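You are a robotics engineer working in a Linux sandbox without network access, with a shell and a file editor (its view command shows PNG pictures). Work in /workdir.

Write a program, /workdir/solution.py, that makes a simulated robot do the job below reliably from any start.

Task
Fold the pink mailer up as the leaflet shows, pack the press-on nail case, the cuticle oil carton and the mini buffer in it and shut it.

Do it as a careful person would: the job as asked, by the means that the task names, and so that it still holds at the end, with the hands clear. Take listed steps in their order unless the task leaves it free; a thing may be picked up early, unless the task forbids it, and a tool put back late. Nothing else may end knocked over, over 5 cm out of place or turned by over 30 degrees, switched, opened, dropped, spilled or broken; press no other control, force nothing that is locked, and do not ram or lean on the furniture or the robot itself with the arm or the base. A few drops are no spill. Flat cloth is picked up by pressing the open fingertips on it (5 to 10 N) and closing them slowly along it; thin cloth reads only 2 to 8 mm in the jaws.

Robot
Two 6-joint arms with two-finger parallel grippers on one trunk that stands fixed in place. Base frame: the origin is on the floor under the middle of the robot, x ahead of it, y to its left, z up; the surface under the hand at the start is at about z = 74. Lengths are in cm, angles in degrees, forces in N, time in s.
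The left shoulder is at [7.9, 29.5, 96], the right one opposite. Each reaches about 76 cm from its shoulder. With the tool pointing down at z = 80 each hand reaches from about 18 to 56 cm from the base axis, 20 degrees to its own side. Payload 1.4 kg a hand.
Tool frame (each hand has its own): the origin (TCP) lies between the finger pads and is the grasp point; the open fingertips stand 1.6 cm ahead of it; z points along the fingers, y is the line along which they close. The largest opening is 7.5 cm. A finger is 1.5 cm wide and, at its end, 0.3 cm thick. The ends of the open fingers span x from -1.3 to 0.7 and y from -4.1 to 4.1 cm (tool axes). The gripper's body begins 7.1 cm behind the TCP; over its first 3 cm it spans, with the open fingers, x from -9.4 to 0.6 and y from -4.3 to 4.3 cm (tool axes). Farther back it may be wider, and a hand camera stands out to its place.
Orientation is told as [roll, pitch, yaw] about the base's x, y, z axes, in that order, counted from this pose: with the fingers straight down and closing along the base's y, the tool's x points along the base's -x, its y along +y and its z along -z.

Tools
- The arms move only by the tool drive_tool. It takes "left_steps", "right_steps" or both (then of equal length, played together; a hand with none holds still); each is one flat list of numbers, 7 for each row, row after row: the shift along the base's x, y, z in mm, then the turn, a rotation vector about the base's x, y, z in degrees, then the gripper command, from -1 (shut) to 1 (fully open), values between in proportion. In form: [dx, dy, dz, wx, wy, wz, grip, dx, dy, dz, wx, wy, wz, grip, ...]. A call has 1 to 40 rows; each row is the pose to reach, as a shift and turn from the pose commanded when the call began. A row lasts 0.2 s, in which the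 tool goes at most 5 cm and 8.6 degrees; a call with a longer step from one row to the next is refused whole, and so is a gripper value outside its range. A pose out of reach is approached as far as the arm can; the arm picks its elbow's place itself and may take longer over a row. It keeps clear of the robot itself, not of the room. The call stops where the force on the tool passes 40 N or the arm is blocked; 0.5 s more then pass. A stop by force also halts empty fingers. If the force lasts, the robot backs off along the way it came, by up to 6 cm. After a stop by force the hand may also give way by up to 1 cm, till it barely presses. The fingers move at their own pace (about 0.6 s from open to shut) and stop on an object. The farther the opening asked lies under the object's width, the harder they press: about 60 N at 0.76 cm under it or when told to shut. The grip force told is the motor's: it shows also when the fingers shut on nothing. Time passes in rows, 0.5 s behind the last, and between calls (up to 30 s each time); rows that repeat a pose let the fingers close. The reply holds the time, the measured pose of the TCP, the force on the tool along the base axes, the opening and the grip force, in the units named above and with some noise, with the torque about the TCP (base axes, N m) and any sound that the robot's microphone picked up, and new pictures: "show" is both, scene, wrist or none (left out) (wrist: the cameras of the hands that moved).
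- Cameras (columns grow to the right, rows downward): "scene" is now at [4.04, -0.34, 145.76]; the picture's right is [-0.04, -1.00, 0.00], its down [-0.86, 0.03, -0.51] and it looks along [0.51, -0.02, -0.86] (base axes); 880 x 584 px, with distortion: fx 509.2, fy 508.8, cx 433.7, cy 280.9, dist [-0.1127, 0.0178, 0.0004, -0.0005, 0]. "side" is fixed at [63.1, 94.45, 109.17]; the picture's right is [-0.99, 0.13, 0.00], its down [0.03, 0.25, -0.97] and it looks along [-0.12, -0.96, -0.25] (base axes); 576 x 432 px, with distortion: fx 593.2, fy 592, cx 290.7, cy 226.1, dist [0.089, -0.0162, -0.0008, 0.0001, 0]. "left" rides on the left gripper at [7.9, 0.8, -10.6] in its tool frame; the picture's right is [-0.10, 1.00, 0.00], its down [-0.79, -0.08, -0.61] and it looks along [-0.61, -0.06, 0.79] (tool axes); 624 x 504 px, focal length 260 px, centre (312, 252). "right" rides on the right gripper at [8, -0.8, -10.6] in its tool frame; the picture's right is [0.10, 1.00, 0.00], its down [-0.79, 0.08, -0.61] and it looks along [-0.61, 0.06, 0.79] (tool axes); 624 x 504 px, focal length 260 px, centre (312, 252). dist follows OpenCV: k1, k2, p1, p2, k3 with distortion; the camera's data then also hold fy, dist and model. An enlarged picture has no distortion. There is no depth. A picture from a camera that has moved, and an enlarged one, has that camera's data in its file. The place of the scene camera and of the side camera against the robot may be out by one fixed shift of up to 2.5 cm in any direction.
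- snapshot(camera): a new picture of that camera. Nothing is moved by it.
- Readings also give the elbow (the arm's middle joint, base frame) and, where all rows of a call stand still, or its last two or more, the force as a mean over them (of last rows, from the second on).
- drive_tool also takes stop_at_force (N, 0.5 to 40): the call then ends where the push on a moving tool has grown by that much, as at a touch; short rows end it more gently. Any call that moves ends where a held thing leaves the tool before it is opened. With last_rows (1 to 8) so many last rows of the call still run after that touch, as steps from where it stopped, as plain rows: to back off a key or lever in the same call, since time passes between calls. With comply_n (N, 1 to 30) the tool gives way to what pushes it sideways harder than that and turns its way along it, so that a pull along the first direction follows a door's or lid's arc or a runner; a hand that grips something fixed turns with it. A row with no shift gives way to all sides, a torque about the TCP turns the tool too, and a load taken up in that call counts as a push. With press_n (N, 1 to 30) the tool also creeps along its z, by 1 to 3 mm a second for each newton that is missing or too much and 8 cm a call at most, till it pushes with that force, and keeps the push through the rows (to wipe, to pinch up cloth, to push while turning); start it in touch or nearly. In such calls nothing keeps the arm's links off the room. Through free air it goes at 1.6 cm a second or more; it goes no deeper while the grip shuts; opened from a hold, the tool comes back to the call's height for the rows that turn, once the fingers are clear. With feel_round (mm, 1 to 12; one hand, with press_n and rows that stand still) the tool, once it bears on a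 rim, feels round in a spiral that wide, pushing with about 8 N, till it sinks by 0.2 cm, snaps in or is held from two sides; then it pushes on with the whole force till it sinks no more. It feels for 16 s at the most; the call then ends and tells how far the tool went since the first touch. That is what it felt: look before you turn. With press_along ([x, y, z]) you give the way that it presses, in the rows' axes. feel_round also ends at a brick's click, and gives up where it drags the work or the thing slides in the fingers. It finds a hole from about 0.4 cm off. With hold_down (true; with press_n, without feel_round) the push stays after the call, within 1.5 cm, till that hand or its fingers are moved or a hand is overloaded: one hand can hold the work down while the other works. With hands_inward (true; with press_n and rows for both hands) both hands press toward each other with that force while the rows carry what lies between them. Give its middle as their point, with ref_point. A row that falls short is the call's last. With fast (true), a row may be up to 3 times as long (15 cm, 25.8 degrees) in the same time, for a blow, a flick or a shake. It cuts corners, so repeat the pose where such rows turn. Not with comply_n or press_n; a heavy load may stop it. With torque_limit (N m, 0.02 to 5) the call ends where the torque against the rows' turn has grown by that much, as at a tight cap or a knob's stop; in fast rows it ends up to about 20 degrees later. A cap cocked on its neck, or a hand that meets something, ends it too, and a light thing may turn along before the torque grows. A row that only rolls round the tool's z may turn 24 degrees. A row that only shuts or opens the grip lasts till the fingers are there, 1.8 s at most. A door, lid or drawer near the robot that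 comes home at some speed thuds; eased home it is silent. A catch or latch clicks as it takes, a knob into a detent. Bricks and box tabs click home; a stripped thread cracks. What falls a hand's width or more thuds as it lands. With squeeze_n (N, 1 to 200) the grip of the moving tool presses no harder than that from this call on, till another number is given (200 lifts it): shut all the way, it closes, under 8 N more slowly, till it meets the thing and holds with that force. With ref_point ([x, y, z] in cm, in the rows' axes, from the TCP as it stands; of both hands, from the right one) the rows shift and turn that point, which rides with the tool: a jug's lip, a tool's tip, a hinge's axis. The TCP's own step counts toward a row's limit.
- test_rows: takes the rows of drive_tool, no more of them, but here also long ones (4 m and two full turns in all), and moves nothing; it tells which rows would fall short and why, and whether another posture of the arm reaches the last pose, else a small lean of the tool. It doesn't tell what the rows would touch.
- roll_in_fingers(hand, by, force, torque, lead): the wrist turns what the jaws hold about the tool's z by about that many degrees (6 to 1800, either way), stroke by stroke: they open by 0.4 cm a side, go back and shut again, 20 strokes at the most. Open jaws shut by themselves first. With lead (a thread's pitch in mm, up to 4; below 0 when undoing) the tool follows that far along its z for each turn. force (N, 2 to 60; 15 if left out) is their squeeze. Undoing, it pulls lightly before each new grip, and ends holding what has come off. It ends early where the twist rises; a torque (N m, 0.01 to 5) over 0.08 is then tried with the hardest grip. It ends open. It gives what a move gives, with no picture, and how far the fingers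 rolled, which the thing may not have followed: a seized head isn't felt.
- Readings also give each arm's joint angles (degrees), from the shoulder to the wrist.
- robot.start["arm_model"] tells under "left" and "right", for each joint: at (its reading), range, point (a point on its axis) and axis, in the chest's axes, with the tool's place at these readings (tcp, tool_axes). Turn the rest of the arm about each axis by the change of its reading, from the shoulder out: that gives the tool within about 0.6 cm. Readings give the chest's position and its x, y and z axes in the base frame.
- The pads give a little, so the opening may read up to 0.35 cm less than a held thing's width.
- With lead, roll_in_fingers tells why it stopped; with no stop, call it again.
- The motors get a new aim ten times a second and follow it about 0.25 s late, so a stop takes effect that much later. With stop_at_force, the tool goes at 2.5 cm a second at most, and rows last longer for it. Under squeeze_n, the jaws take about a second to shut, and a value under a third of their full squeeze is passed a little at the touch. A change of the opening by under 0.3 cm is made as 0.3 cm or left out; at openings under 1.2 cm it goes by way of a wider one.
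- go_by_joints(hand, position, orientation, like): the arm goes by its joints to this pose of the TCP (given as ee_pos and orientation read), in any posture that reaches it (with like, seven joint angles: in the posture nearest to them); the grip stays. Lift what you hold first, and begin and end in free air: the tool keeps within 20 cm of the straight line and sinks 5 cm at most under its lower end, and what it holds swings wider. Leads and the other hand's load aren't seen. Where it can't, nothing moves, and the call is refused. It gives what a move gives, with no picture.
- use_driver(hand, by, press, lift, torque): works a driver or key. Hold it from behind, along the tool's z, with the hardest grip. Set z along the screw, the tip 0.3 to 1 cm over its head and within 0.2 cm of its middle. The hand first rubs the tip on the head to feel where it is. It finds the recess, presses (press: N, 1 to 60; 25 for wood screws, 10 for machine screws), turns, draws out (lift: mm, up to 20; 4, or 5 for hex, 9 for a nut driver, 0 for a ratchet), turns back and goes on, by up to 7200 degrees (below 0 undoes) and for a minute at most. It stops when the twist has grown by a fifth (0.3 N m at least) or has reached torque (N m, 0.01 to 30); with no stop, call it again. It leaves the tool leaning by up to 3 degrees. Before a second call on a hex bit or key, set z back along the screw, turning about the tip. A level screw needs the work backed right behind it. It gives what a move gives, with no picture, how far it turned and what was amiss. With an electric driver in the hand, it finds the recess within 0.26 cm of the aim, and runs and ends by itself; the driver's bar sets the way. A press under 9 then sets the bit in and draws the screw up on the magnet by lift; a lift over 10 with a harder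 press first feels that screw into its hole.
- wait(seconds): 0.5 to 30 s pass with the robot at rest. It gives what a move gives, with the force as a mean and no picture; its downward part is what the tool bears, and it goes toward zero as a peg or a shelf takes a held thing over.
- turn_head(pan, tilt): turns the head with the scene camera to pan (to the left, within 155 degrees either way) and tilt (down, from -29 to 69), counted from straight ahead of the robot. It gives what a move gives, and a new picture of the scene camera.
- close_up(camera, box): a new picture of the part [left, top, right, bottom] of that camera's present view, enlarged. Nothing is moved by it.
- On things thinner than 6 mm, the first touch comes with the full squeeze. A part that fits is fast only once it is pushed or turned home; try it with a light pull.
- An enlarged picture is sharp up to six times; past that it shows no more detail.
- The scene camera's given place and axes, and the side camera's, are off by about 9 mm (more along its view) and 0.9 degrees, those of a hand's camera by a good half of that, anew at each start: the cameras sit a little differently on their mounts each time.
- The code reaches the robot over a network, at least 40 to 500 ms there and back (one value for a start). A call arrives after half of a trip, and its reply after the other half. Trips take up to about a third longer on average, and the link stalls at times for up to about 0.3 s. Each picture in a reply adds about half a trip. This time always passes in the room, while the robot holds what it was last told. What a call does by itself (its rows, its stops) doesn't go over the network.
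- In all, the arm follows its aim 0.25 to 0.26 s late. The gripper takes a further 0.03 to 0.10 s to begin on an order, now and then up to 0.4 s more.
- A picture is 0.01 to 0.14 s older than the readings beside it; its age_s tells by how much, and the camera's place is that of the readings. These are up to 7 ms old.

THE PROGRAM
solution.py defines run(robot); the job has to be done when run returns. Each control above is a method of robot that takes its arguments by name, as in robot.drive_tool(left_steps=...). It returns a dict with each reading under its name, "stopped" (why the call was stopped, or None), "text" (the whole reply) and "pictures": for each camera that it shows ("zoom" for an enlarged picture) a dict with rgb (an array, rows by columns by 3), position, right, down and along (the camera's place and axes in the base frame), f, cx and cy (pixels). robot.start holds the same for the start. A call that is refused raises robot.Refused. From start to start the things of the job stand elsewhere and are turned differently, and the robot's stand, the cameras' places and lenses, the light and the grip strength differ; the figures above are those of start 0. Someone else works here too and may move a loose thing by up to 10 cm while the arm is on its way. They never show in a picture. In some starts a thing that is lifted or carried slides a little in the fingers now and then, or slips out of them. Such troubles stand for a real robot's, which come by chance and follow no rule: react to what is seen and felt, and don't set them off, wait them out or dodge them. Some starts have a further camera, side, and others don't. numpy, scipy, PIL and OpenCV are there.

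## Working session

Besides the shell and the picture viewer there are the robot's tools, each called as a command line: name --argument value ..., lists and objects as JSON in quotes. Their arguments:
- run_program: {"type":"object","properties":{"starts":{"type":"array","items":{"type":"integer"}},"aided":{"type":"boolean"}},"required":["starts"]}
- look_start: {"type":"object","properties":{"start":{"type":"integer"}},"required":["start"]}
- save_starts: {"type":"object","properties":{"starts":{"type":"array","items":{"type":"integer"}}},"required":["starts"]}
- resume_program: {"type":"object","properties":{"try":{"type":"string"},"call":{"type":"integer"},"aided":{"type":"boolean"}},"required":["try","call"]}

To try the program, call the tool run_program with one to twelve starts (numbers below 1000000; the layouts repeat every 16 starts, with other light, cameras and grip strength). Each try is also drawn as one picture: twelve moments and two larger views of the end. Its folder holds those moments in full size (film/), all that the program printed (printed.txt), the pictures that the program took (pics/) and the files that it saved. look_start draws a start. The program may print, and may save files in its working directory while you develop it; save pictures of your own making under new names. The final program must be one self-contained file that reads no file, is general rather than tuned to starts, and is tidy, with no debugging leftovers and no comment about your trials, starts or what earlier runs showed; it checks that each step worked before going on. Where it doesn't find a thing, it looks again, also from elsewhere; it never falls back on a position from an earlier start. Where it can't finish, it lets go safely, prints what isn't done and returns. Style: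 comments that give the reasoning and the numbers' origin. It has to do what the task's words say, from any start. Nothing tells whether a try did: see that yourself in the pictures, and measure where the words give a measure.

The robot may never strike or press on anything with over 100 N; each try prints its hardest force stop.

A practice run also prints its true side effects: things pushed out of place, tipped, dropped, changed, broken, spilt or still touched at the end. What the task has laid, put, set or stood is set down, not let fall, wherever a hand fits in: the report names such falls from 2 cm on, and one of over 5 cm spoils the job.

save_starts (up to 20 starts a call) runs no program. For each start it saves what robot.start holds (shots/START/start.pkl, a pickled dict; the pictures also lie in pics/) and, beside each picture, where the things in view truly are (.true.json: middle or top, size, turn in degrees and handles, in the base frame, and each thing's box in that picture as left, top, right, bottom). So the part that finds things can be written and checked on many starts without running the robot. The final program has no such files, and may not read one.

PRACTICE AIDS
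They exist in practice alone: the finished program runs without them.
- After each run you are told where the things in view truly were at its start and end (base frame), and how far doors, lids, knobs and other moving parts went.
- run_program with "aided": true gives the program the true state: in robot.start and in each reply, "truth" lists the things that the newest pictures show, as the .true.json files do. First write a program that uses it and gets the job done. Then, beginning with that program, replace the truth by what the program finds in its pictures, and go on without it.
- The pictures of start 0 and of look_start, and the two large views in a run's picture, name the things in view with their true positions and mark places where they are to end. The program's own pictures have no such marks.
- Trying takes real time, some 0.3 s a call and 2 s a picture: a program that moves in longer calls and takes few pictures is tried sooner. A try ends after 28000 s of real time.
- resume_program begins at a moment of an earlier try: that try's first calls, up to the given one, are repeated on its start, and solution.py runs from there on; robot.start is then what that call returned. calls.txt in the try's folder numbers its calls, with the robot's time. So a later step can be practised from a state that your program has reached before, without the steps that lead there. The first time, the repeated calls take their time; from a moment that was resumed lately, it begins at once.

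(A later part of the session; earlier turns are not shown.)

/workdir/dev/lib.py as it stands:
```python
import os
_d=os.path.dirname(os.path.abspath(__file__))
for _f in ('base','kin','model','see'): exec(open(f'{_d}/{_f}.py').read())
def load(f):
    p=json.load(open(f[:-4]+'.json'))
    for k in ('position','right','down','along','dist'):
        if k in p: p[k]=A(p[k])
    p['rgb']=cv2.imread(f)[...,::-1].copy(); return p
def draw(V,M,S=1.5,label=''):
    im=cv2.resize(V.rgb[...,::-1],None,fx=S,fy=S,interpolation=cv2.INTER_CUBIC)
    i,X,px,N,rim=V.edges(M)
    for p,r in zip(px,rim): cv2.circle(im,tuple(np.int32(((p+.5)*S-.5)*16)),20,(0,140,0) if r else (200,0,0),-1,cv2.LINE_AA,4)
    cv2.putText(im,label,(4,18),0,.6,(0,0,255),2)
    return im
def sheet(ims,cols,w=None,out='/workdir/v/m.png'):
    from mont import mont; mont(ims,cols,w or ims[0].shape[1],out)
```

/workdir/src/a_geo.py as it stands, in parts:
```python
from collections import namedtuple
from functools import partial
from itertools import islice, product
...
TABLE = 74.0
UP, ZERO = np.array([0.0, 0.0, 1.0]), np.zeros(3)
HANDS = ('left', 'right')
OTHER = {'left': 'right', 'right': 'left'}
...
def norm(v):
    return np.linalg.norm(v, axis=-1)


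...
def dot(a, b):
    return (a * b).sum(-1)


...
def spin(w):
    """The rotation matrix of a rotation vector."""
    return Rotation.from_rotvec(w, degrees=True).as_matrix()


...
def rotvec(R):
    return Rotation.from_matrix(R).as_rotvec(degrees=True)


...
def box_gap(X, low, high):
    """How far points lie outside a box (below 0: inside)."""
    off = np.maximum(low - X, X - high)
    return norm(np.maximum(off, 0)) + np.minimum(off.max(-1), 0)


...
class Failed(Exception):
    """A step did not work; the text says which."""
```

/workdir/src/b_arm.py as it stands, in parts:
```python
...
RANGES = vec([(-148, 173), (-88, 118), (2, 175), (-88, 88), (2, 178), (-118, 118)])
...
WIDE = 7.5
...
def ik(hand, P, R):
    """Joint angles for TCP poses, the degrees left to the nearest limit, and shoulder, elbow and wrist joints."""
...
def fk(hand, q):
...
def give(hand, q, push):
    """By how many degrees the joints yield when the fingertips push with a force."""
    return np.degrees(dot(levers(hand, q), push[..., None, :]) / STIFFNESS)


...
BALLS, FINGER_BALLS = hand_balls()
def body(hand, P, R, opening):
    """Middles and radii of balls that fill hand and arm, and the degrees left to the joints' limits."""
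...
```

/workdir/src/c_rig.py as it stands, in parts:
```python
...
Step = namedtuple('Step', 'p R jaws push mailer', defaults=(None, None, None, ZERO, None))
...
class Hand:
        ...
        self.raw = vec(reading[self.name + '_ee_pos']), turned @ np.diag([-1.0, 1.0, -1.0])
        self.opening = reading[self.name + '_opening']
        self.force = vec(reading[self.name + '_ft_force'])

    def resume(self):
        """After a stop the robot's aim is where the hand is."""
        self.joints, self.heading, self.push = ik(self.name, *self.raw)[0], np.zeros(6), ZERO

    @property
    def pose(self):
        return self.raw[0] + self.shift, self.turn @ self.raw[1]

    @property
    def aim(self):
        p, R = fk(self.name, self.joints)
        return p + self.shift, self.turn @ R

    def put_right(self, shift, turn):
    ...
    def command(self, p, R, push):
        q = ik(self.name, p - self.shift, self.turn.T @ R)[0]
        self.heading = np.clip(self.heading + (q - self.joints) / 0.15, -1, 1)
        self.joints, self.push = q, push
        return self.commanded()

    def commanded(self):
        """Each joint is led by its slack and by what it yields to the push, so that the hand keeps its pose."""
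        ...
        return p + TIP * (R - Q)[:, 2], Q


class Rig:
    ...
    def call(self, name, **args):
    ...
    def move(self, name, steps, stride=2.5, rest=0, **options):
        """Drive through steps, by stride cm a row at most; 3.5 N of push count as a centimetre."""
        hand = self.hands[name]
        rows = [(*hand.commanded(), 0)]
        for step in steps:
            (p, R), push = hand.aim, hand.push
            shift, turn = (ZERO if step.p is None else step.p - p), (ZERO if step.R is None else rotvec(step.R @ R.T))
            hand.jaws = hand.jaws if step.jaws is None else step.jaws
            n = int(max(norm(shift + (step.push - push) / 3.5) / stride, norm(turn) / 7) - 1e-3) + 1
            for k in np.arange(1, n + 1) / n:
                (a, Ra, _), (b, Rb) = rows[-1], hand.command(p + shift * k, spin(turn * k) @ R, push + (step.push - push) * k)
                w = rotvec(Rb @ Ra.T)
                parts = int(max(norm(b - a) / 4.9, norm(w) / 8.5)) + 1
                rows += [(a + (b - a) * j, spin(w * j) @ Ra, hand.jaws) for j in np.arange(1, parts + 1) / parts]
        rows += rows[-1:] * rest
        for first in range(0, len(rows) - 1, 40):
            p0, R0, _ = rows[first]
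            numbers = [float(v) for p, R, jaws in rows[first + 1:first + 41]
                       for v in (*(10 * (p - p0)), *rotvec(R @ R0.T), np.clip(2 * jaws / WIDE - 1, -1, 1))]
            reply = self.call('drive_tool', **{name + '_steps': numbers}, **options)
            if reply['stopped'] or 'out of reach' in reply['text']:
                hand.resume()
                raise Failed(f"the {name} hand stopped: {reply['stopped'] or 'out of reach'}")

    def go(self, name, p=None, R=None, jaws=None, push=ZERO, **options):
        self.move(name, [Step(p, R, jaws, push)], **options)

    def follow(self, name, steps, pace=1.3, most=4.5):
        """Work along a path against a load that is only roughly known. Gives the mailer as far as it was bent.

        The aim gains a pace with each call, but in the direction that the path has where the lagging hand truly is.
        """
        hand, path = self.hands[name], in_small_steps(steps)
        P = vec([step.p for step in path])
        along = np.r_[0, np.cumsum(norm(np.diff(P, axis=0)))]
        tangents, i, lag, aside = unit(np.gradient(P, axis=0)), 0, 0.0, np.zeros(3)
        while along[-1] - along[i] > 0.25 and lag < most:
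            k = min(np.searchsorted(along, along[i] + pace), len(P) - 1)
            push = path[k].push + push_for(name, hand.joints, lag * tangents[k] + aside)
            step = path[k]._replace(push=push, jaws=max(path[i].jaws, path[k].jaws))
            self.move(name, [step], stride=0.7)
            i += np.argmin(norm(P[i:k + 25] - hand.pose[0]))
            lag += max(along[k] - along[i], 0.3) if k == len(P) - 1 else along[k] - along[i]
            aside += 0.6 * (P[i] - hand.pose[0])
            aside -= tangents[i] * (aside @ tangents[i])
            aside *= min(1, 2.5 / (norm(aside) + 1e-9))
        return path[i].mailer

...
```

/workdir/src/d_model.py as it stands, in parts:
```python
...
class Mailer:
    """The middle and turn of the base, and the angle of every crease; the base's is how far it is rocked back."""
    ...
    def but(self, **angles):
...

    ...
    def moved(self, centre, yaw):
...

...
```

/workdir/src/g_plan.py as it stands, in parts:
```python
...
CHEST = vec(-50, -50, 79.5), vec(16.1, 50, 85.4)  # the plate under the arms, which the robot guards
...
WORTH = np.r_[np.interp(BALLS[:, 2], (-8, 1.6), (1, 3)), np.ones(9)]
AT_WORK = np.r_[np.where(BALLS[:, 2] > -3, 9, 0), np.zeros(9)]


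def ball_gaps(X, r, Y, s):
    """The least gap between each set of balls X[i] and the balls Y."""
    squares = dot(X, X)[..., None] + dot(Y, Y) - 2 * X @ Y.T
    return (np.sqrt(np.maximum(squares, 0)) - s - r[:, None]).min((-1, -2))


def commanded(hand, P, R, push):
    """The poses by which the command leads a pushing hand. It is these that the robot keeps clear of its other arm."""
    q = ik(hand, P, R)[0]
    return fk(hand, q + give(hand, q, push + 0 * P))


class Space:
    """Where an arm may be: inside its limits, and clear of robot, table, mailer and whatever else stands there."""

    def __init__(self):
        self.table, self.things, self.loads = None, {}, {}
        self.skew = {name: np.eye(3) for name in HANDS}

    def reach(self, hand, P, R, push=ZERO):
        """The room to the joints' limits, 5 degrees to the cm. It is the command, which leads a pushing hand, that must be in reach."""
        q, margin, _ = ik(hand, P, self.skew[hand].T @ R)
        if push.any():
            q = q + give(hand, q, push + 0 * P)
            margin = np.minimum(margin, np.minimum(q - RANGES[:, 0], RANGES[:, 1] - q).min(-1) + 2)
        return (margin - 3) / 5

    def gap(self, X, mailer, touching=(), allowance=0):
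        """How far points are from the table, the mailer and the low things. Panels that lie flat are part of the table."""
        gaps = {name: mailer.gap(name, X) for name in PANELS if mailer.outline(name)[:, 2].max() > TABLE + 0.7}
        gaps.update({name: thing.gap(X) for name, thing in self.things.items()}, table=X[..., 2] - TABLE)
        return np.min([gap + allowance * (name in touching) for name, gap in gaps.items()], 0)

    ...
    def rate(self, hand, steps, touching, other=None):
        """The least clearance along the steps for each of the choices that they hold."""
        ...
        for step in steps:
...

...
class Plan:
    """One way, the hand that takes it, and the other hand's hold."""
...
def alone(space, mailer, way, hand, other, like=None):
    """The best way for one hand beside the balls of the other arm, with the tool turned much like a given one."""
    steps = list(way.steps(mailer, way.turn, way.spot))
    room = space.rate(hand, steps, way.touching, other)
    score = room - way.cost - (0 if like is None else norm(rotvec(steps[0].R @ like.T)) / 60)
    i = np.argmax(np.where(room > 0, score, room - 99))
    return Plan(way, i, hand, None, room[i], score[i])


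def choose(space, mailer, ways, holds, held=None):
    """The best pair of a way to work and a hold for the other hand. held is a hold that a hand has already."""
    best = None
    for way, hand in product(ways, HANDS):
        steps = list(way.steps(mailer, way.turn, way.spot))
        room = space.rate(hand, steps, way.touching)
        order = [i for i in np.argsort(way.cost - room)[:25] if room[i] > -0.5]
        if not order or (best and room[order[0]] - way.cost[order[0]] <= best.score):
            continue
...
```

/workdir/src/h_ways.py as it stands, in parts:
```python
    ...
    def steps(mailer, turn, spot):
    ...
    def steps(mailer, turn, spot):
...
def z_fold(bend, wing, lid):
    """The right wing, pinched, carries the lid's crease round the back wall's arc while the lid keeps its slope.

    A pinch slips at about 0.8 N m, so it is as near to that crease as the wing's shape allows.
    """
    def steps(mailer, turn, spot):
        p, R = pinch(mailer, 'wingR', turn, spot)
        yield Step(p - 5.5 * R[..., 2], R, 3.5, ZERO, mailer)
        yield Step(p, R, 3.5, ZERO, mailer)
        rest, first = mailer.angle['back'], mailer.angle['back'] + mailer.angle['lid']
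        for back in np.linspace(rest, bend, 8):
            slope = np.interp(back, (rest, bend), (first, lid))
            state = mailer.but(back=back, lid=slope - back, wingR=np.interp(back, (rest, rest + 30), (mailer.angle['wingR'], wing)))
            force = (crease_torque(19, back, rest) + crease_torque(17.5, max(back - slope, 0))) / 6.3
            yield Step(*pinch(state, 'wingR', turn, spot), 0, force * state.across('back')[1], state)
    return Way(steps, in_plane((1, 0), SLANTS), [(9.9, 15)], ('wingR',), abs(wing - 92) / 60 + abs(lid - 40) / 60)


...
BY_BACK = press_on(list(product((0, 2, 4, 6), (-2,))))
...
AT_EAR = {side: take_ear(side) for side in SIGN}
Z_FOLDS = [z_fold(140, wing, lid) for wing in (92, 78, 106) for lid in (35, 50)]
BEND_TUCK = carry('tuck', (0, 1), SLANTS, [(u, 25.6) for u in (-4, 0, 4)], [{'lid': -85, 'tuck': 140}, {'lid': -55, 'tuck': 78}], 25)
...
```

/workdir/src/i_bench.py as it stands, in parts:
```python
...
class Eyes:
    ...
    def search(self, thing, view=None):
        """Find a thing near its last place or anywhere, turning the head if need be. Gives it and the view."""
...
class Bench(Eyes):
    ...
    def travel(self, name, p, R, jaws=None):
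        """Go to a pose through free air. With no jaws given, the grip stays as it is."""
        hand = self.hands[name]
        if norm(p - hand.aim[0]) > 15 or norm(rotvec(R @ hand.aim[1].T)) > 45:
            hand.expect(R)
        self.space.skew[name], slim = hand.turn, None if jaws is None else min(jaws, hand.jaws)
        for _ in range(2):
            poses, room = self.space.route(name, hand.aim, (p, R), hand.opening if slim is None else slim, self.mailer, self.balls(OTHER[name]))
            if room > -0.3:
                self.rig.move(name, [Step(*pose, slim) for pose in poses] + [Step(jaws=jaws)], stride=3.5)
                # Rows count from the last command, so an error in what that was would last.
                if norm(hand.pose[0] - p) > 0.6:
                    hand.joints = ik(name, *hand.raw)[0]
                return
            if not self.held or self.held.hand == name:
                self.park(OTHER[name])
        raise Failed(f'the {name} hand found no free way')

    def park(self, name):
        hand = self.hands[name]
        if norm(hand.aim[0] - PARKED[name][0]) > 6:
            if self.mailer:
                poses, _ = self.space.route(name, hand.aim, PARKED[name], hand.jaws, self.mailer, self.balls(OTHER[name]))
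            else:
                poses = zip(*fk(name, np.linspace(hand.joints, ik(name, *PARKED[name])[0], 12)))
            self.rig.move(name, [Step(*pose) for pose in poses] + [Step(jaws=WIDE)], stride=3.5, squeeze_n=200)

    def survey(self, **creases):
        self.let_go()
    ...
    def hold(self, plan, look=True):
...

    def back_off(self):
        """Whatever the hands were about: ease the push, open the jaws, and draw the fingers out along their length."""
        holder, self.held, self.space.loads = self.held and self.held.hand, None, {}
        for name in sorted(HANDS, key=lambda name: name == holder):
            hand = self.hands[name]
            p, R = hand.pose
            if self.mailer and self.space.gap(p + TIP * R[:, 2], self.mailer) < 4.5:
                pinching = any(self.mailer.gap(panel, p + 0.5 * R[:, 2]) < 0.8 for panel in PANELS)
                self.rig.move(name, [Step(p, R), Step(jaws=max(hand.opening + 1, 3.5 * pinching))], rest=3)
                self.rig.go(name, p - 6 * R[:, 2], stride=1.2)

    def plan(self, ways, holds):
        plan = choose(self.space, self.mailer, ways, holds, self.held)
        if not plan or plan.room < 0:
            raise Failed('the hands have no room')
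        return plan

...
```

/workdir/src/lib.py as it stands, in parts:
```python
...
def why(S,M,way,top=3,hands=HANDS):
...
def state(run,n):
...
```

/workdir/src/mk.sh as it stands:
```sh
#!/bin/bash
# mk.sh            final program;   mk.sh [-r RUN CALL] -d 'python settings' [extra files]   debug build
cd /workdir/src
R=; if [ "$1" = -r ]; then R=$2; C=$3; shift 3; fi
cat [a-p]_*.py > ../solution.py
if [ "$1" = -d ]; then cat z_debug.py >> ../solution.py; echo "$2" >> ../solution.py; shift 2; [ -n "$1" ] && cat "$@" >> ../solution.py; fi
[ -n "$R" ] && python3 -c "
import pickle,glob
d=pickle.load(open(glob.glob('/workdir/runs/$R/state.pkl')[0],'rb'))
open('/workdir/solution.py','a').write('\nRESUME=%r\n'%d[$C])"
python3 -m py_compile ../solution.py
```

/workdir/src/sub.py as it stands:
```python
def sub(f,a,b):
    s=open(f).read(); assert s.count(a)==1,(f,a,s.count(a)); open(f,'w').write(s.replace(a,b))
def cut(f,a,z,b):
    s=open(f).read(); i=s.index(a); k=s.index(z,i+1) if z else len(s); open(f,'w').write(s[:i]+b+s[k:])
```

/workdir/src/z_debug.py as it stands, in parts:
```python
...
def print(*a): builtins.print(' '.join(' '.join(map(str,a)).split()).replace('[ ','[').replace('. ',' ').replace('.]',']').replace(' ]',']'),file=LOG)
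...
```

View /workdir/v/m.png

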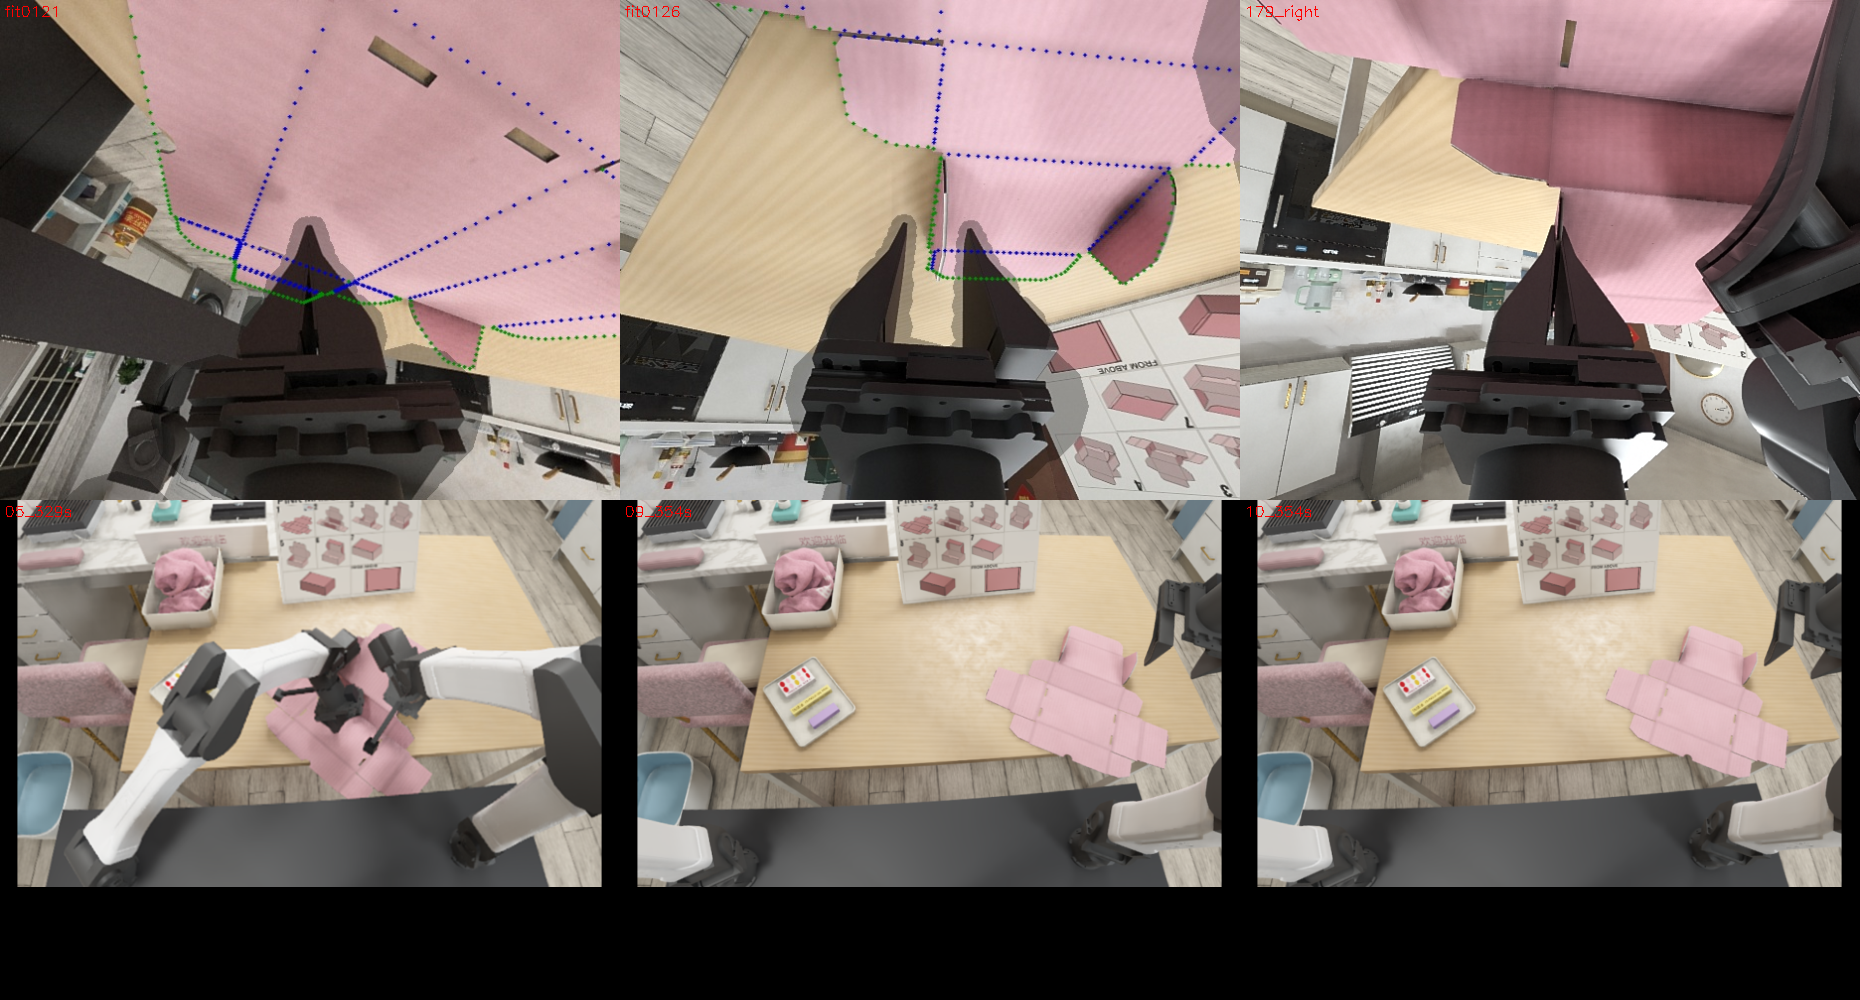

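```bash
cd /workdir/src; cat > t2.py <<'EOF'
from lib import *
j=state('103_start2',116); S,M=j.space,j.mailer
p=choose(S,M,Z_FOLDS,[BY_BACK],j.held); h=p.hold.steps(M)[-1]
def lab(i): return BALLS[i,:3] if i<len(BALLS) else f'arm{i-len(BALLS)}'
for st in p.steps(M)[5:]:
    o=[round(st.mailer.angle['back'])]
    for a,b in (((st.p,st.R),(h.p,h.R)),(commanded('right',st.p,st.R,st.push),commanded('left',h.p,h.R,-21*UP+5*M.v))):
        X,r,_=body('right',*a,0); Y,s,_=body('left',*b,0); D=norm(X[:,None]-Y)-r[:,None]-s; i,k=np.unravel_index(D.argmin(),D.shape); o+=[D.min().round(1),lab(i),lab(k)]
    a=commanded('right',st.p-(.7,.5,.1),spin((0,1,4))@st.R,st.push); b=commanded('left',h.p-(.2,.2,-.4),spin((-1,2,-2))@h.R,-21*UP+5*M.v)
    X,r,_=body('right',*a,0); Y,s,_=body('left',*b,0); D=norm(X[:,None]-Y)-r[:,None]-s; i,k=np.unravel_index(D.argmin(),D.shape); o+=[D.min().round(1),lab(i),lab(k)]
    print(*o)
EOF
python3 t2.py
```

```text
60 2.7 [  8.5   0.  -12. ] [-8.5 -3.  -7.5] 6.5 arm0 arm1 7.3 arm0 arm1
80 2.7 arm0 arm1 5.6 arm0 arm2 6.5 arm0 arm2
100 1.6 [-0.7  3.  -7.5] [-8.5 -3.  -7.5] 4.1 arm0 arm3 5.4 arm0 arm3
120 0.6 [-0.7  3.  -7.5] [-8.5 -3.  -7.5] 2.8 arm0 arm3 4.5 arm0 arm3
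140 1.0 [-3.3  3.  -7.5] [-8.5 -3.  -7.5] 2.9 arm0 arm4 4.3 arm0 arm4
```

```bash
cd /workdir/runs; cat */printed.txt | grep -o 'out of reach.*' | sed 's/[0-9.]\+/N/g' | cut -c1-200 | sort | uniq -c | sort -rn | head -12
```

```text
     29 out of reach, approached as far as the arm can: row N (row N: joint N at its end (N is at the shoulder); short by N cm and N degrees)
     13 out of reach, approached as far as the arm can: row N (row N: the arm would meet the robot's body; short by N cm and N degrees)
     11 out of reach, approached as far as the arm can: row N (row N: the arm would meet the other arm; short by N cm and N degrees)
      5 out of reach, approached as far as the arm can: row N (row N: the arm can't take that pose from this posture; short by N cm and N degrees)
      2 out of reach, approached as far as the arm can: row N (row N: the arm would meet the other arm; short by N cm and N degrees) / the right forearm leant on something, up to N N
      1 out of reach, approached as far as the arm can: row N (row N: the arm would meet the robot's body; short by N cm and N degrees) / the right forearm leant on something, up to N N
      1 out of reach, approached as far as the arm can: row N (row N: the arm would meet the other arm; short by N cm and N degrees) / stops so far: N, the hardest at N N
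      1 out of reach, approached as far as the arm can: row N (row N: the arm would meet the other arm; short by N cm and N degrees) / stopped in row N (left hand): the arm was blocked (arm near the other arm
      1 out of reach, approached as far as the arm can: row N (row N: joint N at its end (N is at the shoulder); short by N cm and N degrees) / stops so far: N, the hardest at N N
```

```bash
cd /workdir/src; cat > t2.py <<'EOF'
from lib import *
j=state('103_start2',116); S,M=j.space,j.mailer
p=choose(S,M,Z_FOLDS,[BY_BACK],j.held); h=p.hold.steps(M)[-1]
def lab(i): return BALLS[i,:3] if i<len(BALLS) else f'arm{i-len(BALLS)}'
for st in p.steps(M)[6:]:
    a=commanded('right',st.p-(.7,.5,.1),spin((0,1,4))@st.R,st.push)
    X,r,_=body('right',*a,0); g=box_gap(X,*CHEST)-r; print(round(st.mailer.angle['back']),g.min().round(1),lab(g.argmin()),X[g.argmin()],ik('right',*a)[0],np.array(ik('right',*a)[2][1:]).round().tolist())
EOF
python3 t2.py;  cat ../runs/*/printed.txt | grep -B3 "robot's body" | cut -c1-200 | tail -24
```

```text
80 5.2 [  8.5   0.  -12. ] [ 22.51 -14.24  89.38] [ 23.78   7.43 134.35  27.38 115.58  57.14] [[11.0, -28.0, 122.0], [29.0, -20.0, 107.0], [30.0, -19.0, 99.0]]
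100 2.4 [  8.5   0.  -12. ] [ 19.99 -12.34  88.06] [ 31.59   6.19 137.82  27.62 120.37  64.72] [[10.0, -27.0, 122.0], [27.0, -17.0, 106.0], [27.0, -17.0, 99.0]]
120 -0.3 [  8.5   0.  -12. ] [ 18.   -10.52  85.94] [ 39.52   8.06 140.02  27.26 125.5   73.8 ] [[10.0, -26.0, 122.0], [24.0, -15.0, 105.0], [25.0, -15.0, 97.0]]
140 -1.7 [  8.5   0.  -12. ] [16.7  -8.94 83.11] [ 46.62  13.15 140.71  26.51 130.74  83.75] [[11.0, -24.0, 122.0], [23.0, -12.0, 102.0], [23.0, -12.0, 95.0]]
  221 pinched [ 37.1 -14.3]-124  l[-7.1 -6.   2.7] o0.23 F[-0.  3. -0.]
   >> 222 right hand out of reach, approached as far as the arm can: row 30 (row 30: the arm would meet the robot's body; short by 1.2 cm and 2.0 degrees)
--
  246 PLAN room -0.1 right spot[22.9  0. ] z[ 0.  -0.3 -1. ] x[-0.  -1.   0.3] | hold left spot[-7.  -8.6] z[ 0.3  0.  -1. ] x[-1.   0.  -0.3]
  248 look r q0.25 fix[-0.1 -1.1 -0.1][-2. -4. -0.] [ 37.1 -14.3]-124 
  251 lifted [ 37.3 -15.1]-124 TILT 15 front=85 r[23.7 -5.7  2.5] o0.0 F[ 1.  6. 11.] l[-7.4 -5.   5.8] o0.23 F[ 0. -7.  1.]
   >> 253 right hand out of reach, approached as far as the arm can: row 1 (row 1: the arm would meet the robot's body; short by 0.4 cm and 1.0 degrees)
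   >> 254 right hand out of reach, approached as far as the arm can: row 1 (row 1: the arm would meet the robot's body; short by 1.1 cm and 3.0 degrees)
--
  638 held [ 39.4 -11. ]-90 TILT 5  l[-3.7 -6.1  2.9] o0.19 F[-8. -4.  7.]
== MARK 641 placed (140s)
  641 PLAN room 0.7 left spot[ 0.  18.5] z[1. 0. 0.] x[-0.  -0.5 -0.9] | hold right spot[12.6 -2. ] z[-0.   0.5 -0.9] x[-0.  -0.9 -0.5]
   >> 648 right hand out of reach, approached as far as the arm can: row 2 (row 2: the arm would meet the robot's body; short by 1.9 cm and 4.0 degrees)
--
  665 look l q0.96 fix[-0.4 -0.5 -0.1][ 0. -3. -1.] lid~-31 wingL~43 [45.9 -7.9]-119 wingL=40
== MARK 665 hemL (202s)
  665 PLAN room 0.4 right spot[3. 0.] z[-0.3 -0.  -1. ] x[ 1.  -0.  -0.3] | hold left spot[-9.5  0. ] z[ 0.5  0.3 -0.8] x[ 0.5 -0.8  0.1]
   >> 666 right hand out of reach, approached as far as the arm can: row 1 (row 1: the arm would meet the robot's body; short by 3.9 cm and 7.0 degrees)
   >> 667 right hand out of reach, approached as far as the arm can: row 1 (row 1: the arm would meet the robot's body; short by 2.4 cm and 1.0 degrees)
--
   >> 681 stopped in row 3 (left hand): the held thing left the tool; the commanded pose is now the measured one
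  683 route left room -0.2
  685 look l q0.08 fix[-1.2 -0.3  0.1][-3. -3. -1.] [ 31.3 -12.3]-72 TILT 90 lid=10 wingL=172
   >> 688 left hand out of reach, approached as far as the arm can: row 2 (row 2: the arm would meet the robot's body; short by 1.1 cm and 2.0 degrees)
```

```bash
cd /workdir/src; python3 - <<'EOF'
from sub import *
cut('g_plan.py','def ball_gaps','class Space','''def ball_gaps(X, r, Y, s):
    """The least gap between each set of balls X[i] and the balls Y."""
    squares = dot(X, X)[..., None] + dot(Y, Y) - 2 * X @ Y.T
    return (np.sqrt(np.maximum(squares, 0)) - s - r[:, None]).min((-1, -2))


def worry(room):
    """The cost of a clearance. Added up, these costs keep one narrow place from excusing another."""
    return 3 * np.exp(-np.clip(room, -9, 9) / 1.5)


''')
sub('g_plan.py',"AT_WORK = ","BULK = np.flatnonzero(np.r_[(BALLS[:, 3] > 1) | (BALLS[:, 2] > 1), np.ones(9)])  # the balls that can meet the other arm\nAT_WORK = ")
cut('g_plan.py','    def reach(self','    def gap(self','''    def commanded(self, hand, P, R, push):
        """The joint angles that the robot is asked for. It is these that it keeps in range and clear of itself."""
        q = ik(hand, P, self.skew[hand].T @ R)[0]
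        return q + give(hand, q, push + 0 * P)

    def reach(self, hand, P, R, push=ZERO):
        """The room to the joints' limits, 5 degrees to the cm, and that of a leading command's camera to the chest."""
        room = (ik(hand, P, self.skew[hand].T @ R)[1] - 3) / 5
        if push.any():
            q = self.commanded(hand, P, R, 1.2 * push)
            P, R = fk(hand, q)
            room = np.min([room, np.minimum(q - RANGES[:, 0], RANGES[:, 1] - q).min(-1) / 5 + 1.5,
                           box_gap(P + R @ BALLS[-4, :3], *CHEST) - BALLS[-4, 3] - 1], 0)
        return room

''')
sub('g_plan.py',"    score = room - way.cost - (0 if","    score = -worry(room) - way.cost - (0 if")
cut('g_plan.py','def choose(',None,'''def hold_options(space, mailer, holds, hand, states, held):
    """The holds that have room in all these states of the mailer, cheapest first: cost, room, way, number, pose and jaws."""
    options = []
    for hold in holds:
        first, second, *_, last = hold.steps(mailer, hold.turn, hold.spot)
        room = space.rate(hand, [first, second] + [last._replace(mailer=state) for state in states], hold.touching)
        cost = hold.cost + worry(room) - 0.8 * (np.arange(len(room)) == held.i if held and held.way is hold and held.hand == hand else 0)
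        options += [(cost[j], room[j], hold, j, last.p[j], last.R[j], last.jaws) for j in np.flatnonzero(room > -0.5)]
    return sorted(options, key=lambda option: option[0])[:400]


def choose(space, mailer, ways, holds, held=None):
    """The best pair of a way to work and a hold for the other hand. held is a hold that a hand has already."""
    best = None

    def beats(cost):
        return -cost > (best.score + 0.03 if best else -99)
    for way, hand in product(ways, HANDS):
        steps = list(way.steps(mailer, way.turn, way.spot))
        room = space.rate(hand, steps, way.touching)
        cost = way.cost + worry(room)
        order = [i for i in np.argsort(cost)[:25] if room[i] > -0.5 and beats(cost[i])]
        if order and not holds:
            best = Plan(way, order[0], hand, None, room[order[0]], -cost[order[0]])
        options = order and hold_options(space, mailer, holds, OTHER[hand], [steps[k].mailer for k in (0, len(steps) // 2, -1)], held)
        if not options:
            continue
        costs, rooms, kinds, numbers, P, R, jaws = map(np.array, zip(*options))
        Y, s, _ = body(OTHER[hand], P, R, jaws)
        Y, s = np.float32(Y[:, BULK]), np.float32(s[BULK])
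        for i in order:
            j = np.flatnonzero(beats(costs + cost[i] + worry(4)))
            if len(j):
                poses = [(step.p[i], step.R[i], step.jaws) for step in steps]
                poses += [(*fk(hand, space.commanded(hand, step.p[i], step.R[i], (step.push + 0 * step.p)[i])), step.jaws) for step in steps[-1:2:-2]]
                X = body(hand, *map(np.array, zip(*poses)))[0][:, BULK].reshape(-1, 3)
                gaps = ball_gaps(Y[j], s, np.float32(X), np.resize(s, len(X))) - 1.2
                total = cost[i] + costs[j] + worry(np.minimum(gaps, 4))
                k = np.argmin(total)
                if beats(total[k]):
                    hold = Plan(kinds[j[k]], numbers[j[k]], OTHER[hand], None, rooms[j[k]], 0)
                    best = Plan(way, i, hand, hold, min(room[i], hold.room, gaps[k]), -total[k])
    return best


''')
sub('h_ways.py',"[(9.9, 15)], ('wingR',)","[(9.9, 15)], ('wingR', 'lid', 'table')")
cut('c_rig.py',"        rows = [(*hand.commanded(), 0)]","    def go(self","""        rows = [(*hand.commanded(), 0, hand.joints, hand.push)]
        for step in steps:
            (p, R), push = hand.aim, hand.push
            shift, turn = (ZERO if step.p is None else step.p - p), (ZERO if step.R is None else rotvec(step.R @ R.T))
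            hand.jaws = hand.jaws if step.jaws is None else step.jaws
            n = int(max(norm(shift + (step.push - push) / 3.5) / stride, norm(turn) / 7) - 1e-3) + 1
            for k in np.arange(1, n + 1) / n:
                (a, Ra), (b, Rb) = rows[-1][:2], hand.command(p + shift * k, spin(turn * k) @ R, push + (step.push - push) * k)
                w = rotvec(Rb @ Ra.T)
                parts = int(max(norm(b - a) / 4.9, norm(w) / 8.5)) + 1
                rows += [(a + (b - a) * j, spin(w * j) @ Ra, hand.jaws, hand.joints, hand.push) for j in np.arange(1, parts + 1) / parts]
        rows += rows[-1:] * rest
        for first in range(0, len(rows) - 1, 40):
            p0, R0 = rows[first][:2]
            numbers = [float(v) for p, R, jaws, *_ in rows[first + 1:first + 41]
                       for v in (*(10 * (p - p0)), *rotvec(R @ R0.T), np.clip(2 * jaws / WIDE - 1, -1, 1))]
            reply = self.call('drive_tool', **{name + '_steps': numbers}, **options)
            short = re.search(r'out of reach.*?\\(row (\\d+): (.*?);', reply['text'])
            if reply['stopped']:
                hand.resume()
                raise Failed(f"the {name} hand stopped: {reply['stopped']}")
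            if short:
                hand.joints, hand.push = rows[first + int(short[1]) - 1][3:]
                raise OutOfReach(f'the {name} hand fell short: {short[2]}')

""")
sub('c_rig.py',"""            self.move(name, [step], stride=0.7)
""","""            try:
                self.move(name, [step], stride=0.7)
            except OutOfReach:
                lag = most
""")
sub('a_geo.py',"from collections","import re\nfrom collections")
sub('a_geo.py','''    """A step did not work; the text says which."""
''','''    """A step did not work; the text says which."""


class OutOfReach(Failed):
    """The robot would not take a hand as far as it was asked."""
''')
cut('i_bench.py','    def back_off','    def plan(self','''    def back_off(self):
        """Whatever the hands were about: ease the push, open the jaws, and draw the fingers out along their length."""
        holder, self.held, self.space.loads = self.held and self.held.hand, None, {}
        for name in sorted(HANDS, key=lambda name: name == holder):
            hand = self.hands[name]
            if self.mailer and hand.pose[0][2] < TABLE + 26:
                # Bent card springs back and takes the soft hand along, so the aim follows it twice.
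                self.rig.move(name, [Step(*hand.pose)], stride=1.2)
                self.rig.move(name, [Step(*hand.pose), Step(jaws=max(hand.opening + 1, 3))], rest=3)
                p, R = hand.pose
                with suppress(OutOfReach):
                    self.rig.go(name, p - 7 * R[:, 2], stride=1.2)

''')
sub('a_geo.py',"from functools","from contextlib import suppress\nfrom functools")
sub('i_bench.py',"""+ [Step(jaws=WIDE)], stride=3.5, squeeze_n=200)
""","""+ [Step(jaws=WIDE)], stride=3.5, squeeze_n=200)
            hand.check_aim()
""")
cut('i_bench.py',"                # Rows count from the last","                return\n","                hand.check_aim()\n")
sub('c_rig.py',"    @property\n    def pose",'''    def check_aim(self):
        """Rows count from the last command, so an error in what that was would last. In free air it shows."""
        if norm(self.pose[0] - self.aim[0]) > 1:
            self.joints = ik(self.name, *self.raw)[0]

    @property
    def pose''')
EOF
cat > t2.py <<'EOF'
from lib import *
j=state('103_start2',116); S,M=j.space,j.mailer; t=time.time()
for yaw in (-160,-145,-135,-120,-105,-90):
    m=M.moved((36,-12),yaw).but(wingR=94); p=choose(S,m,Z_FOLDS,[BY_BACK]); print(yaw,p and (round(p.room,2),round(p.score,2),Z_FOLDS.index(p.way),p.hand,p.i),time.time()-t)
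EOF
python3 t2.py; ./mk.sh -r 103_start2 116 -d 'MAX_TRIES=2; STOP_AT="pack"; WATCH=lambda s,n:s.held and s.held.hand!=n and norm(s.hands[n].push)>0'
```

```text
-160 (np.float32(1.55), np.float64(-3.23), 2, 'right', np.int64(0)) 1.8792650699615479
-145 (np.float64(-0.29), np.float64(-5.88), 2, 'right', np.int64(9)) 3.2094664573669434
-135 (np.float64(-0.29), np.float64(-6.01), 2, 'right', np.int64(5)) 4.148308038711548
-120 (np.float64(-0.29), np.float64(-5.71), 2, 'right', np.int64(5)) 4.940102577209473
-105 None 5.132756471633911
-90 None 5.314566135406494
```

resume_program --try "103_start2" --call 116 --aided true

```text
start 2: the program ran to its end; ended at 459 s after 71 calls; force stops 0; side effects: none; picture: runs/107_start2/film.png
truly, at the start (base frame, cm): pink mailer middle [44.9, -24.7, 74.1], turned -71.0 degrees; press-on nail case middle [50.2, 27.5, 75.2], turned -43.0 degrees; pink mailer inside top [45.3, -24.6, 74.3], turned -71.0 degrees; cuticle oil carton middle [45.3, 22.3, 75.2], turned -43.0 degrees; mini buffer middle [41.4, 18.2, 75.2], turned -43.0 degrees; pink mailer left front ear middle [32.5, -16.2, 74.1], turned to -0.0 degrees (shut 90.0, open 0.0); pink mailer left outer wall middle [40.6, -12.4, 74.1], turned to -0.0 degrees (shut 90.0, open 0.0); pink mailer front wall middle [36.4, -27.7, 74.1], turned to 0.0 degrees (shut 90.0, open 0.0); pink mailer left wall top middle [39.5, -9.1, 74.1], turned to 0.0 degrees (shut 90.0, open 0.0); pink mailer left inner wall middle [38.4, -5.9, 74.1], turned to 0.0 degrees (shut 90.0, open 0.0); pink mailer left back ear middle [49.3, -10.3, 74.1], turned to 0.0 degrees (shut 90.0, open 0.0); pink mailer back wall middle [53.5, -21.7, 74.1], turned to -0.0 degrees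 (shut 90.0, open 0.0); cream order tray middle [46.1, 23.1, 74.6], turned -43.0 degrees; pink mailer right front ear middle [40.5, -39.1, 74.1], turned to -0.0 degrees (shut 90.0, open 0.0); pink mailer right outer wall middle [49.2, -37.0, 74.1], turned to -0.0 degrees (shut 90.0, open 0.0); pink mailer left lid wing middle [58.3, -8.3, 74.1], turned to 0.0 degrees (shut 90.0, open 0.0)
truly, at the end (base frame, cm): pink mailer middle [62.1, -23.8, 74.2], turned 101.0 degrees; press-on nail case middle [50.2, 27.5, 75.2], turned -43.0 degrees; pink mailer inside top [61.7, -23.9, 74.3], turned 101.0 degrees; cuticle oil carton middle [45.3, 22.3, 75.2], turned -43.0 degrees; mini buffer middle [41.4, 18.2, 75.2], turned -43.0 degrees; pink mailer left lid wing middle [49.6, -35.2, 82.4], turned to 89.0 degrees (shut 90.0, open 0.0); pink mailer tuck flap middle [39.5, -28.2, 80.6], turned to 0.4 degrees (shut 90.0, open 0.0); pink mailer lid middle [47.9, -26.6, 80.1], turned to -59.5 degrees (shut 90.0, open 0.0); pink mailer right lid wing middle [46.1, -17.4, 82.3], turned to 74.0 degrees (shut 90.0, open 0.0); pink mailer left back ear middle [57.3, -37.1, 76.8], turned to -1.3 degrees (shut 90.0, open 0.0); cream order tray middle [46.1, 23.1, 74.6], turned -43.0 degrees; pink mailer back wall middle [54.9, -25.2, 77.0], turned to 62.8 degrees (shut 90.0, open 0.0)
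truly, parts that move: pink mailer left front ear turns from 90 (shut) to 0 (open) degrees: -0 at the start, -0 to -0 on the way, 0 at the end; pink mailer left outer wall turns from 90 (shut) to 0 (open) degrees: -0 at the start, -0 to 1.7 on the way, 0.3 at the end; pink mailer front wall turns from 90 (shut) to 0 (open) degrees: 0 at the start, 0 to 8.8 on the way, 1.1 at the end; pink mailer left wall top turns from 90 (shut) to 0 (open) degrees: 0 at the start, 0 to 0 on the way, 0 at the end; pink mailer left inner wall turns from 90 (shut) to 0 (open) degrees: 0 at the start, 0 to 0 on the way, -0 at the end; pink mailer left back ear turns from 90 (shut) to 0 (open) degrees: 0 at the start, -1.3 to 0.1 on the way, -1.3 at the end; pink mailer back wall turns from 90 (shut) to 0 (open) degrees: -0 at the start, -0 to 136 on the way, 62.8 at the end; pink mailer right front ear turns from 90 (shut) to 0 (open) degrees: -0 at the start, -0 to 0.1 on the way, 0.1 at the end
== 187 raise the front wall (451s, t=452)
```

```bash
cd /workdir/runs; d=$(ls -d 107*); cat $d/log.txt
```

```text
== 116 raise the back wall (0s, t=0)
120 look r by0.2 [0.7 0.7 0.1][-1 1 -4] wingR~84/94 d[0.5 0.5]1 {wingR=94 x=35.5 y=-11.9 yaw=-134}
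124 grip wingR 0.2
130 stock d[0.1 0.2]1 {wingR=84 x=38.0 y=-10.0 yaw=-145}
130 PLAN z_fold 0.5 r [9.9 15] z[-0.2 0.8 -0.6] x[0.1 0.6 0.8] | l [2 -2] z[0.4 0.4 -0.8] x[0.1 -0.9 -0.4]
132 look l by0.5 [-0.3 -0.1 -0.1][1 -2 3] d[0.1 0.2]1
138 look r by0.5 [0.2 -0.4 0.2][1 -0 -4] wingR~82/84 d[0.1 0.2]1
142 grip wingR 0.2
143-164 follow back 140/136 lid -105/-99 wingR 78/72 [5.3 2.1 12.3] {bearR=-2}
>> 165 right hand out of reach, approached as far as the arm can: row 1 (row 1: the arm would meet the robot's body; short by 0.7 cm and 2.0 degrees)
Trying to raise the back wall: the right hand fell short: the arm would meet the robot's body.
>> 167 right hand out of reach, approached as far as the arm can: row 1 (row 1: the arm would meet the robot's body; short by 0.9 cm and 4.0 degrees)
While getting clear: the right hand fell short: the arm would meet the robot's body.
>> 171 right hand out of reach, approached as far as the arm can: row 1 (row 1: the arm would meet the robot's body; short by 0.9 cm and 3.0 degrees)
While getting clear: the right hand fell short: the arm would meet the robot's body.
>> 176 right hand out of reach, approached as far as the arm can: row 1 (row 1: the arm would meet the robot's body; short by 0.3 cm and 1.0 degrees)
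While getting clear: the right hand fell short: the arm would meet the robot's body.
== 176 raise the front wall (362s, t=421)
176 PLAN sweep_over 1.2 l [-4 -12.2] z[0.3 0.2 -0.9] x[1 -0.1 0.2] | r [3 2.5] z[-0.4 0 -0.9] x[0.8 -0.5 -0.3]
179 look r by0.0 [0.3 0.1 0.1][0 1 -4] back~78/67 lid~-56/-63 d[-22.1 16.4]113 {back=67 lid=-63 wingR=79 x=60.2 y=-26.2 yaw=103 TILT 40}
Trying to raise the front wall: the right hand does not see the mailer where it was.
185 stock front~0/1 back~78/63 wingR~82/74 d[0.1 0.5]1 {back=63 lid=-60 wingR=74 x=62.1 y=-23.8}
== 185 raise the front wall (440s, t=452)
Trying to raise the front wall: the right hand found no free way.
187 stock front~0/1 back~73/63 wingR~82/74 d[0.1 0.5]1
== 187 raise the front wall (451s, t=452)
```

```bash
cd /workdir/src; python3 - <<'EOF'
from sub import *
cut('i_bench.py','            if self.mailer and hand.pose[0][2] < TABLE + 26','    def plan(self','''            if self.mailer and hand.pose[0][2] < TABLE + 26:
                # Bent card springs back and takes the soft hand along, so the aim follows it twice.
                for step in (lambda p, R: Step(), Step, Step, lambda p, R: Step(jaws=max(hand.opening + 1, 3), push=hand.push),
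                             lambda p, R: Step(p - 7 * R[:, 2]), lambda p, R: Step(p + 3 * UP)):
                    with suppress(Failed):
                        self.rig.move(name, [step(*hand.pose)], stride=1.2, rest=2)

''')
sub('h_ways.py',"for lid in (35, 50)]","for lid in (20, 35, 50)]")
EOF
cat > fmap.py <<'EOF'
from lib import *
from multiprocessing import Pool
class NoTable:
    def gap(s,X): return 0*X[...,0]+9
def free():
    S=Space(); S.table=NoTable(); return S
def _row(a):
    x,yaw=a; o=''
    for y in YS:
        M=Mailer((x,y),yaw,**ANG); ps=[choose(free(),M.but(**an),w,h) for an,w,h in WORKS]
        r=min(p.room if p else -1 for p in ps); o+='  . ' if r<0 else f'{ps[0].hand[0]}{min(99,int(r*10)):02d} '
    return o
def fmap(ang,works,xs=(34,39,44),ys=(-24,-16,-8,0),yaws=(-165,-145,-125,-105,-85)):
    global ANG,WORKS,YS; ANG,WORKS,YS=ang,works,ys
    with Pool(2) as P: rows=P.map(_row,[(x,w) for w in yaws for x in xs])
    print('x',xs,'y',ys)
    for k,w in enumerate(yaws): print(f'{w:5d}','| '.join(rows[k*len(xs):(k+1)*len(xs)]))
EOF
cat > t2.py <<'EOF'
from fmap import *
for lid in (20,35): fmap(dict(wingR=92,wingL=92),[({},[z_fold(140,w,lid) for w in (92,78)],[BY_BACK])])
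why(free(),Mailer((40,-12),-135,wingR=92),z_fold(140,92,20),4,['right'])
EOF
time OMP_NUM_THREADS=1 python3 t2.py
```

```text
x (34, 39, 44) y (-24, -16, -8, 0)
 -165 r06 r06 r14 r19 | r13 r06 r12 r24 | r04 r15 r15 r24 
 -145 r06 r06 r06 r19 | r06 r06 r06 r17 | r06 r23 r23 r22 
 -125 r06 r06 r06 r06 | r06 r06 r06 r06 | r14 r17 r23 r23 
 -105 r06 r06 r06 r06 | r06 r06 r06 r10 | r19 r23 r23 r18 
  -85 r06 r06 r06   . | r17 r18 r18 r19 | r00 r19 r14 r22 
x (34, 39, 44) y (-24, -16, -8, 0)
 -165   . r07 r07 r13 | r06 r09 r12 r20 |   .   . r15 r13 
 -145   .   . r03 r03 |   . r08 r09 r14 |   . r16 r19 r15 
 -125   .   .   .   . |   .   .   .   . | r06 r17 r17 r19 
 -105   .   .   .   . |   .   . r01 r02 | r04 r15 r17 r18 
  -85   .   .   .   . | r05   . r03 r04 | r00 r14 r14 r16 
   r 7 z [ 0.   0.5 -0.9] x [ 0.  -0.9 -0.5] [ 9.9 15. ] thing0 3.5@0arm wingR 3.6@9[-5 -1 -4.] table 6.0@1[-0  1 -5.]
   r 3 z [ 0.   0.3 -1. ] x [ 0.  -1.  -0.3] [ 9.9 15. ] wingR 2.3@4[-5 -1 -4.] thing0 3.5@0arm table 6.5@1[-0  1 -5.]
   r 11 z [ 0.   0.7 -0.7] x [ 0.  -0.7 -0.7] [ 9.9 15. ] table 2.0@9[  8   0 -12.] thing0 3.5@0arm J5 4.0@9
   r 1 z [ 0. -0. -1.] x [ 0. -1.  0.] [ 9.9 15. ] wingR 0.6@4[-5 -1 -4.] thing0 3.5@0arm table 5.5@1[-5  1 -4.]
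real	0m31.388s
user	0m56.268s
sys	0m3.605s
```

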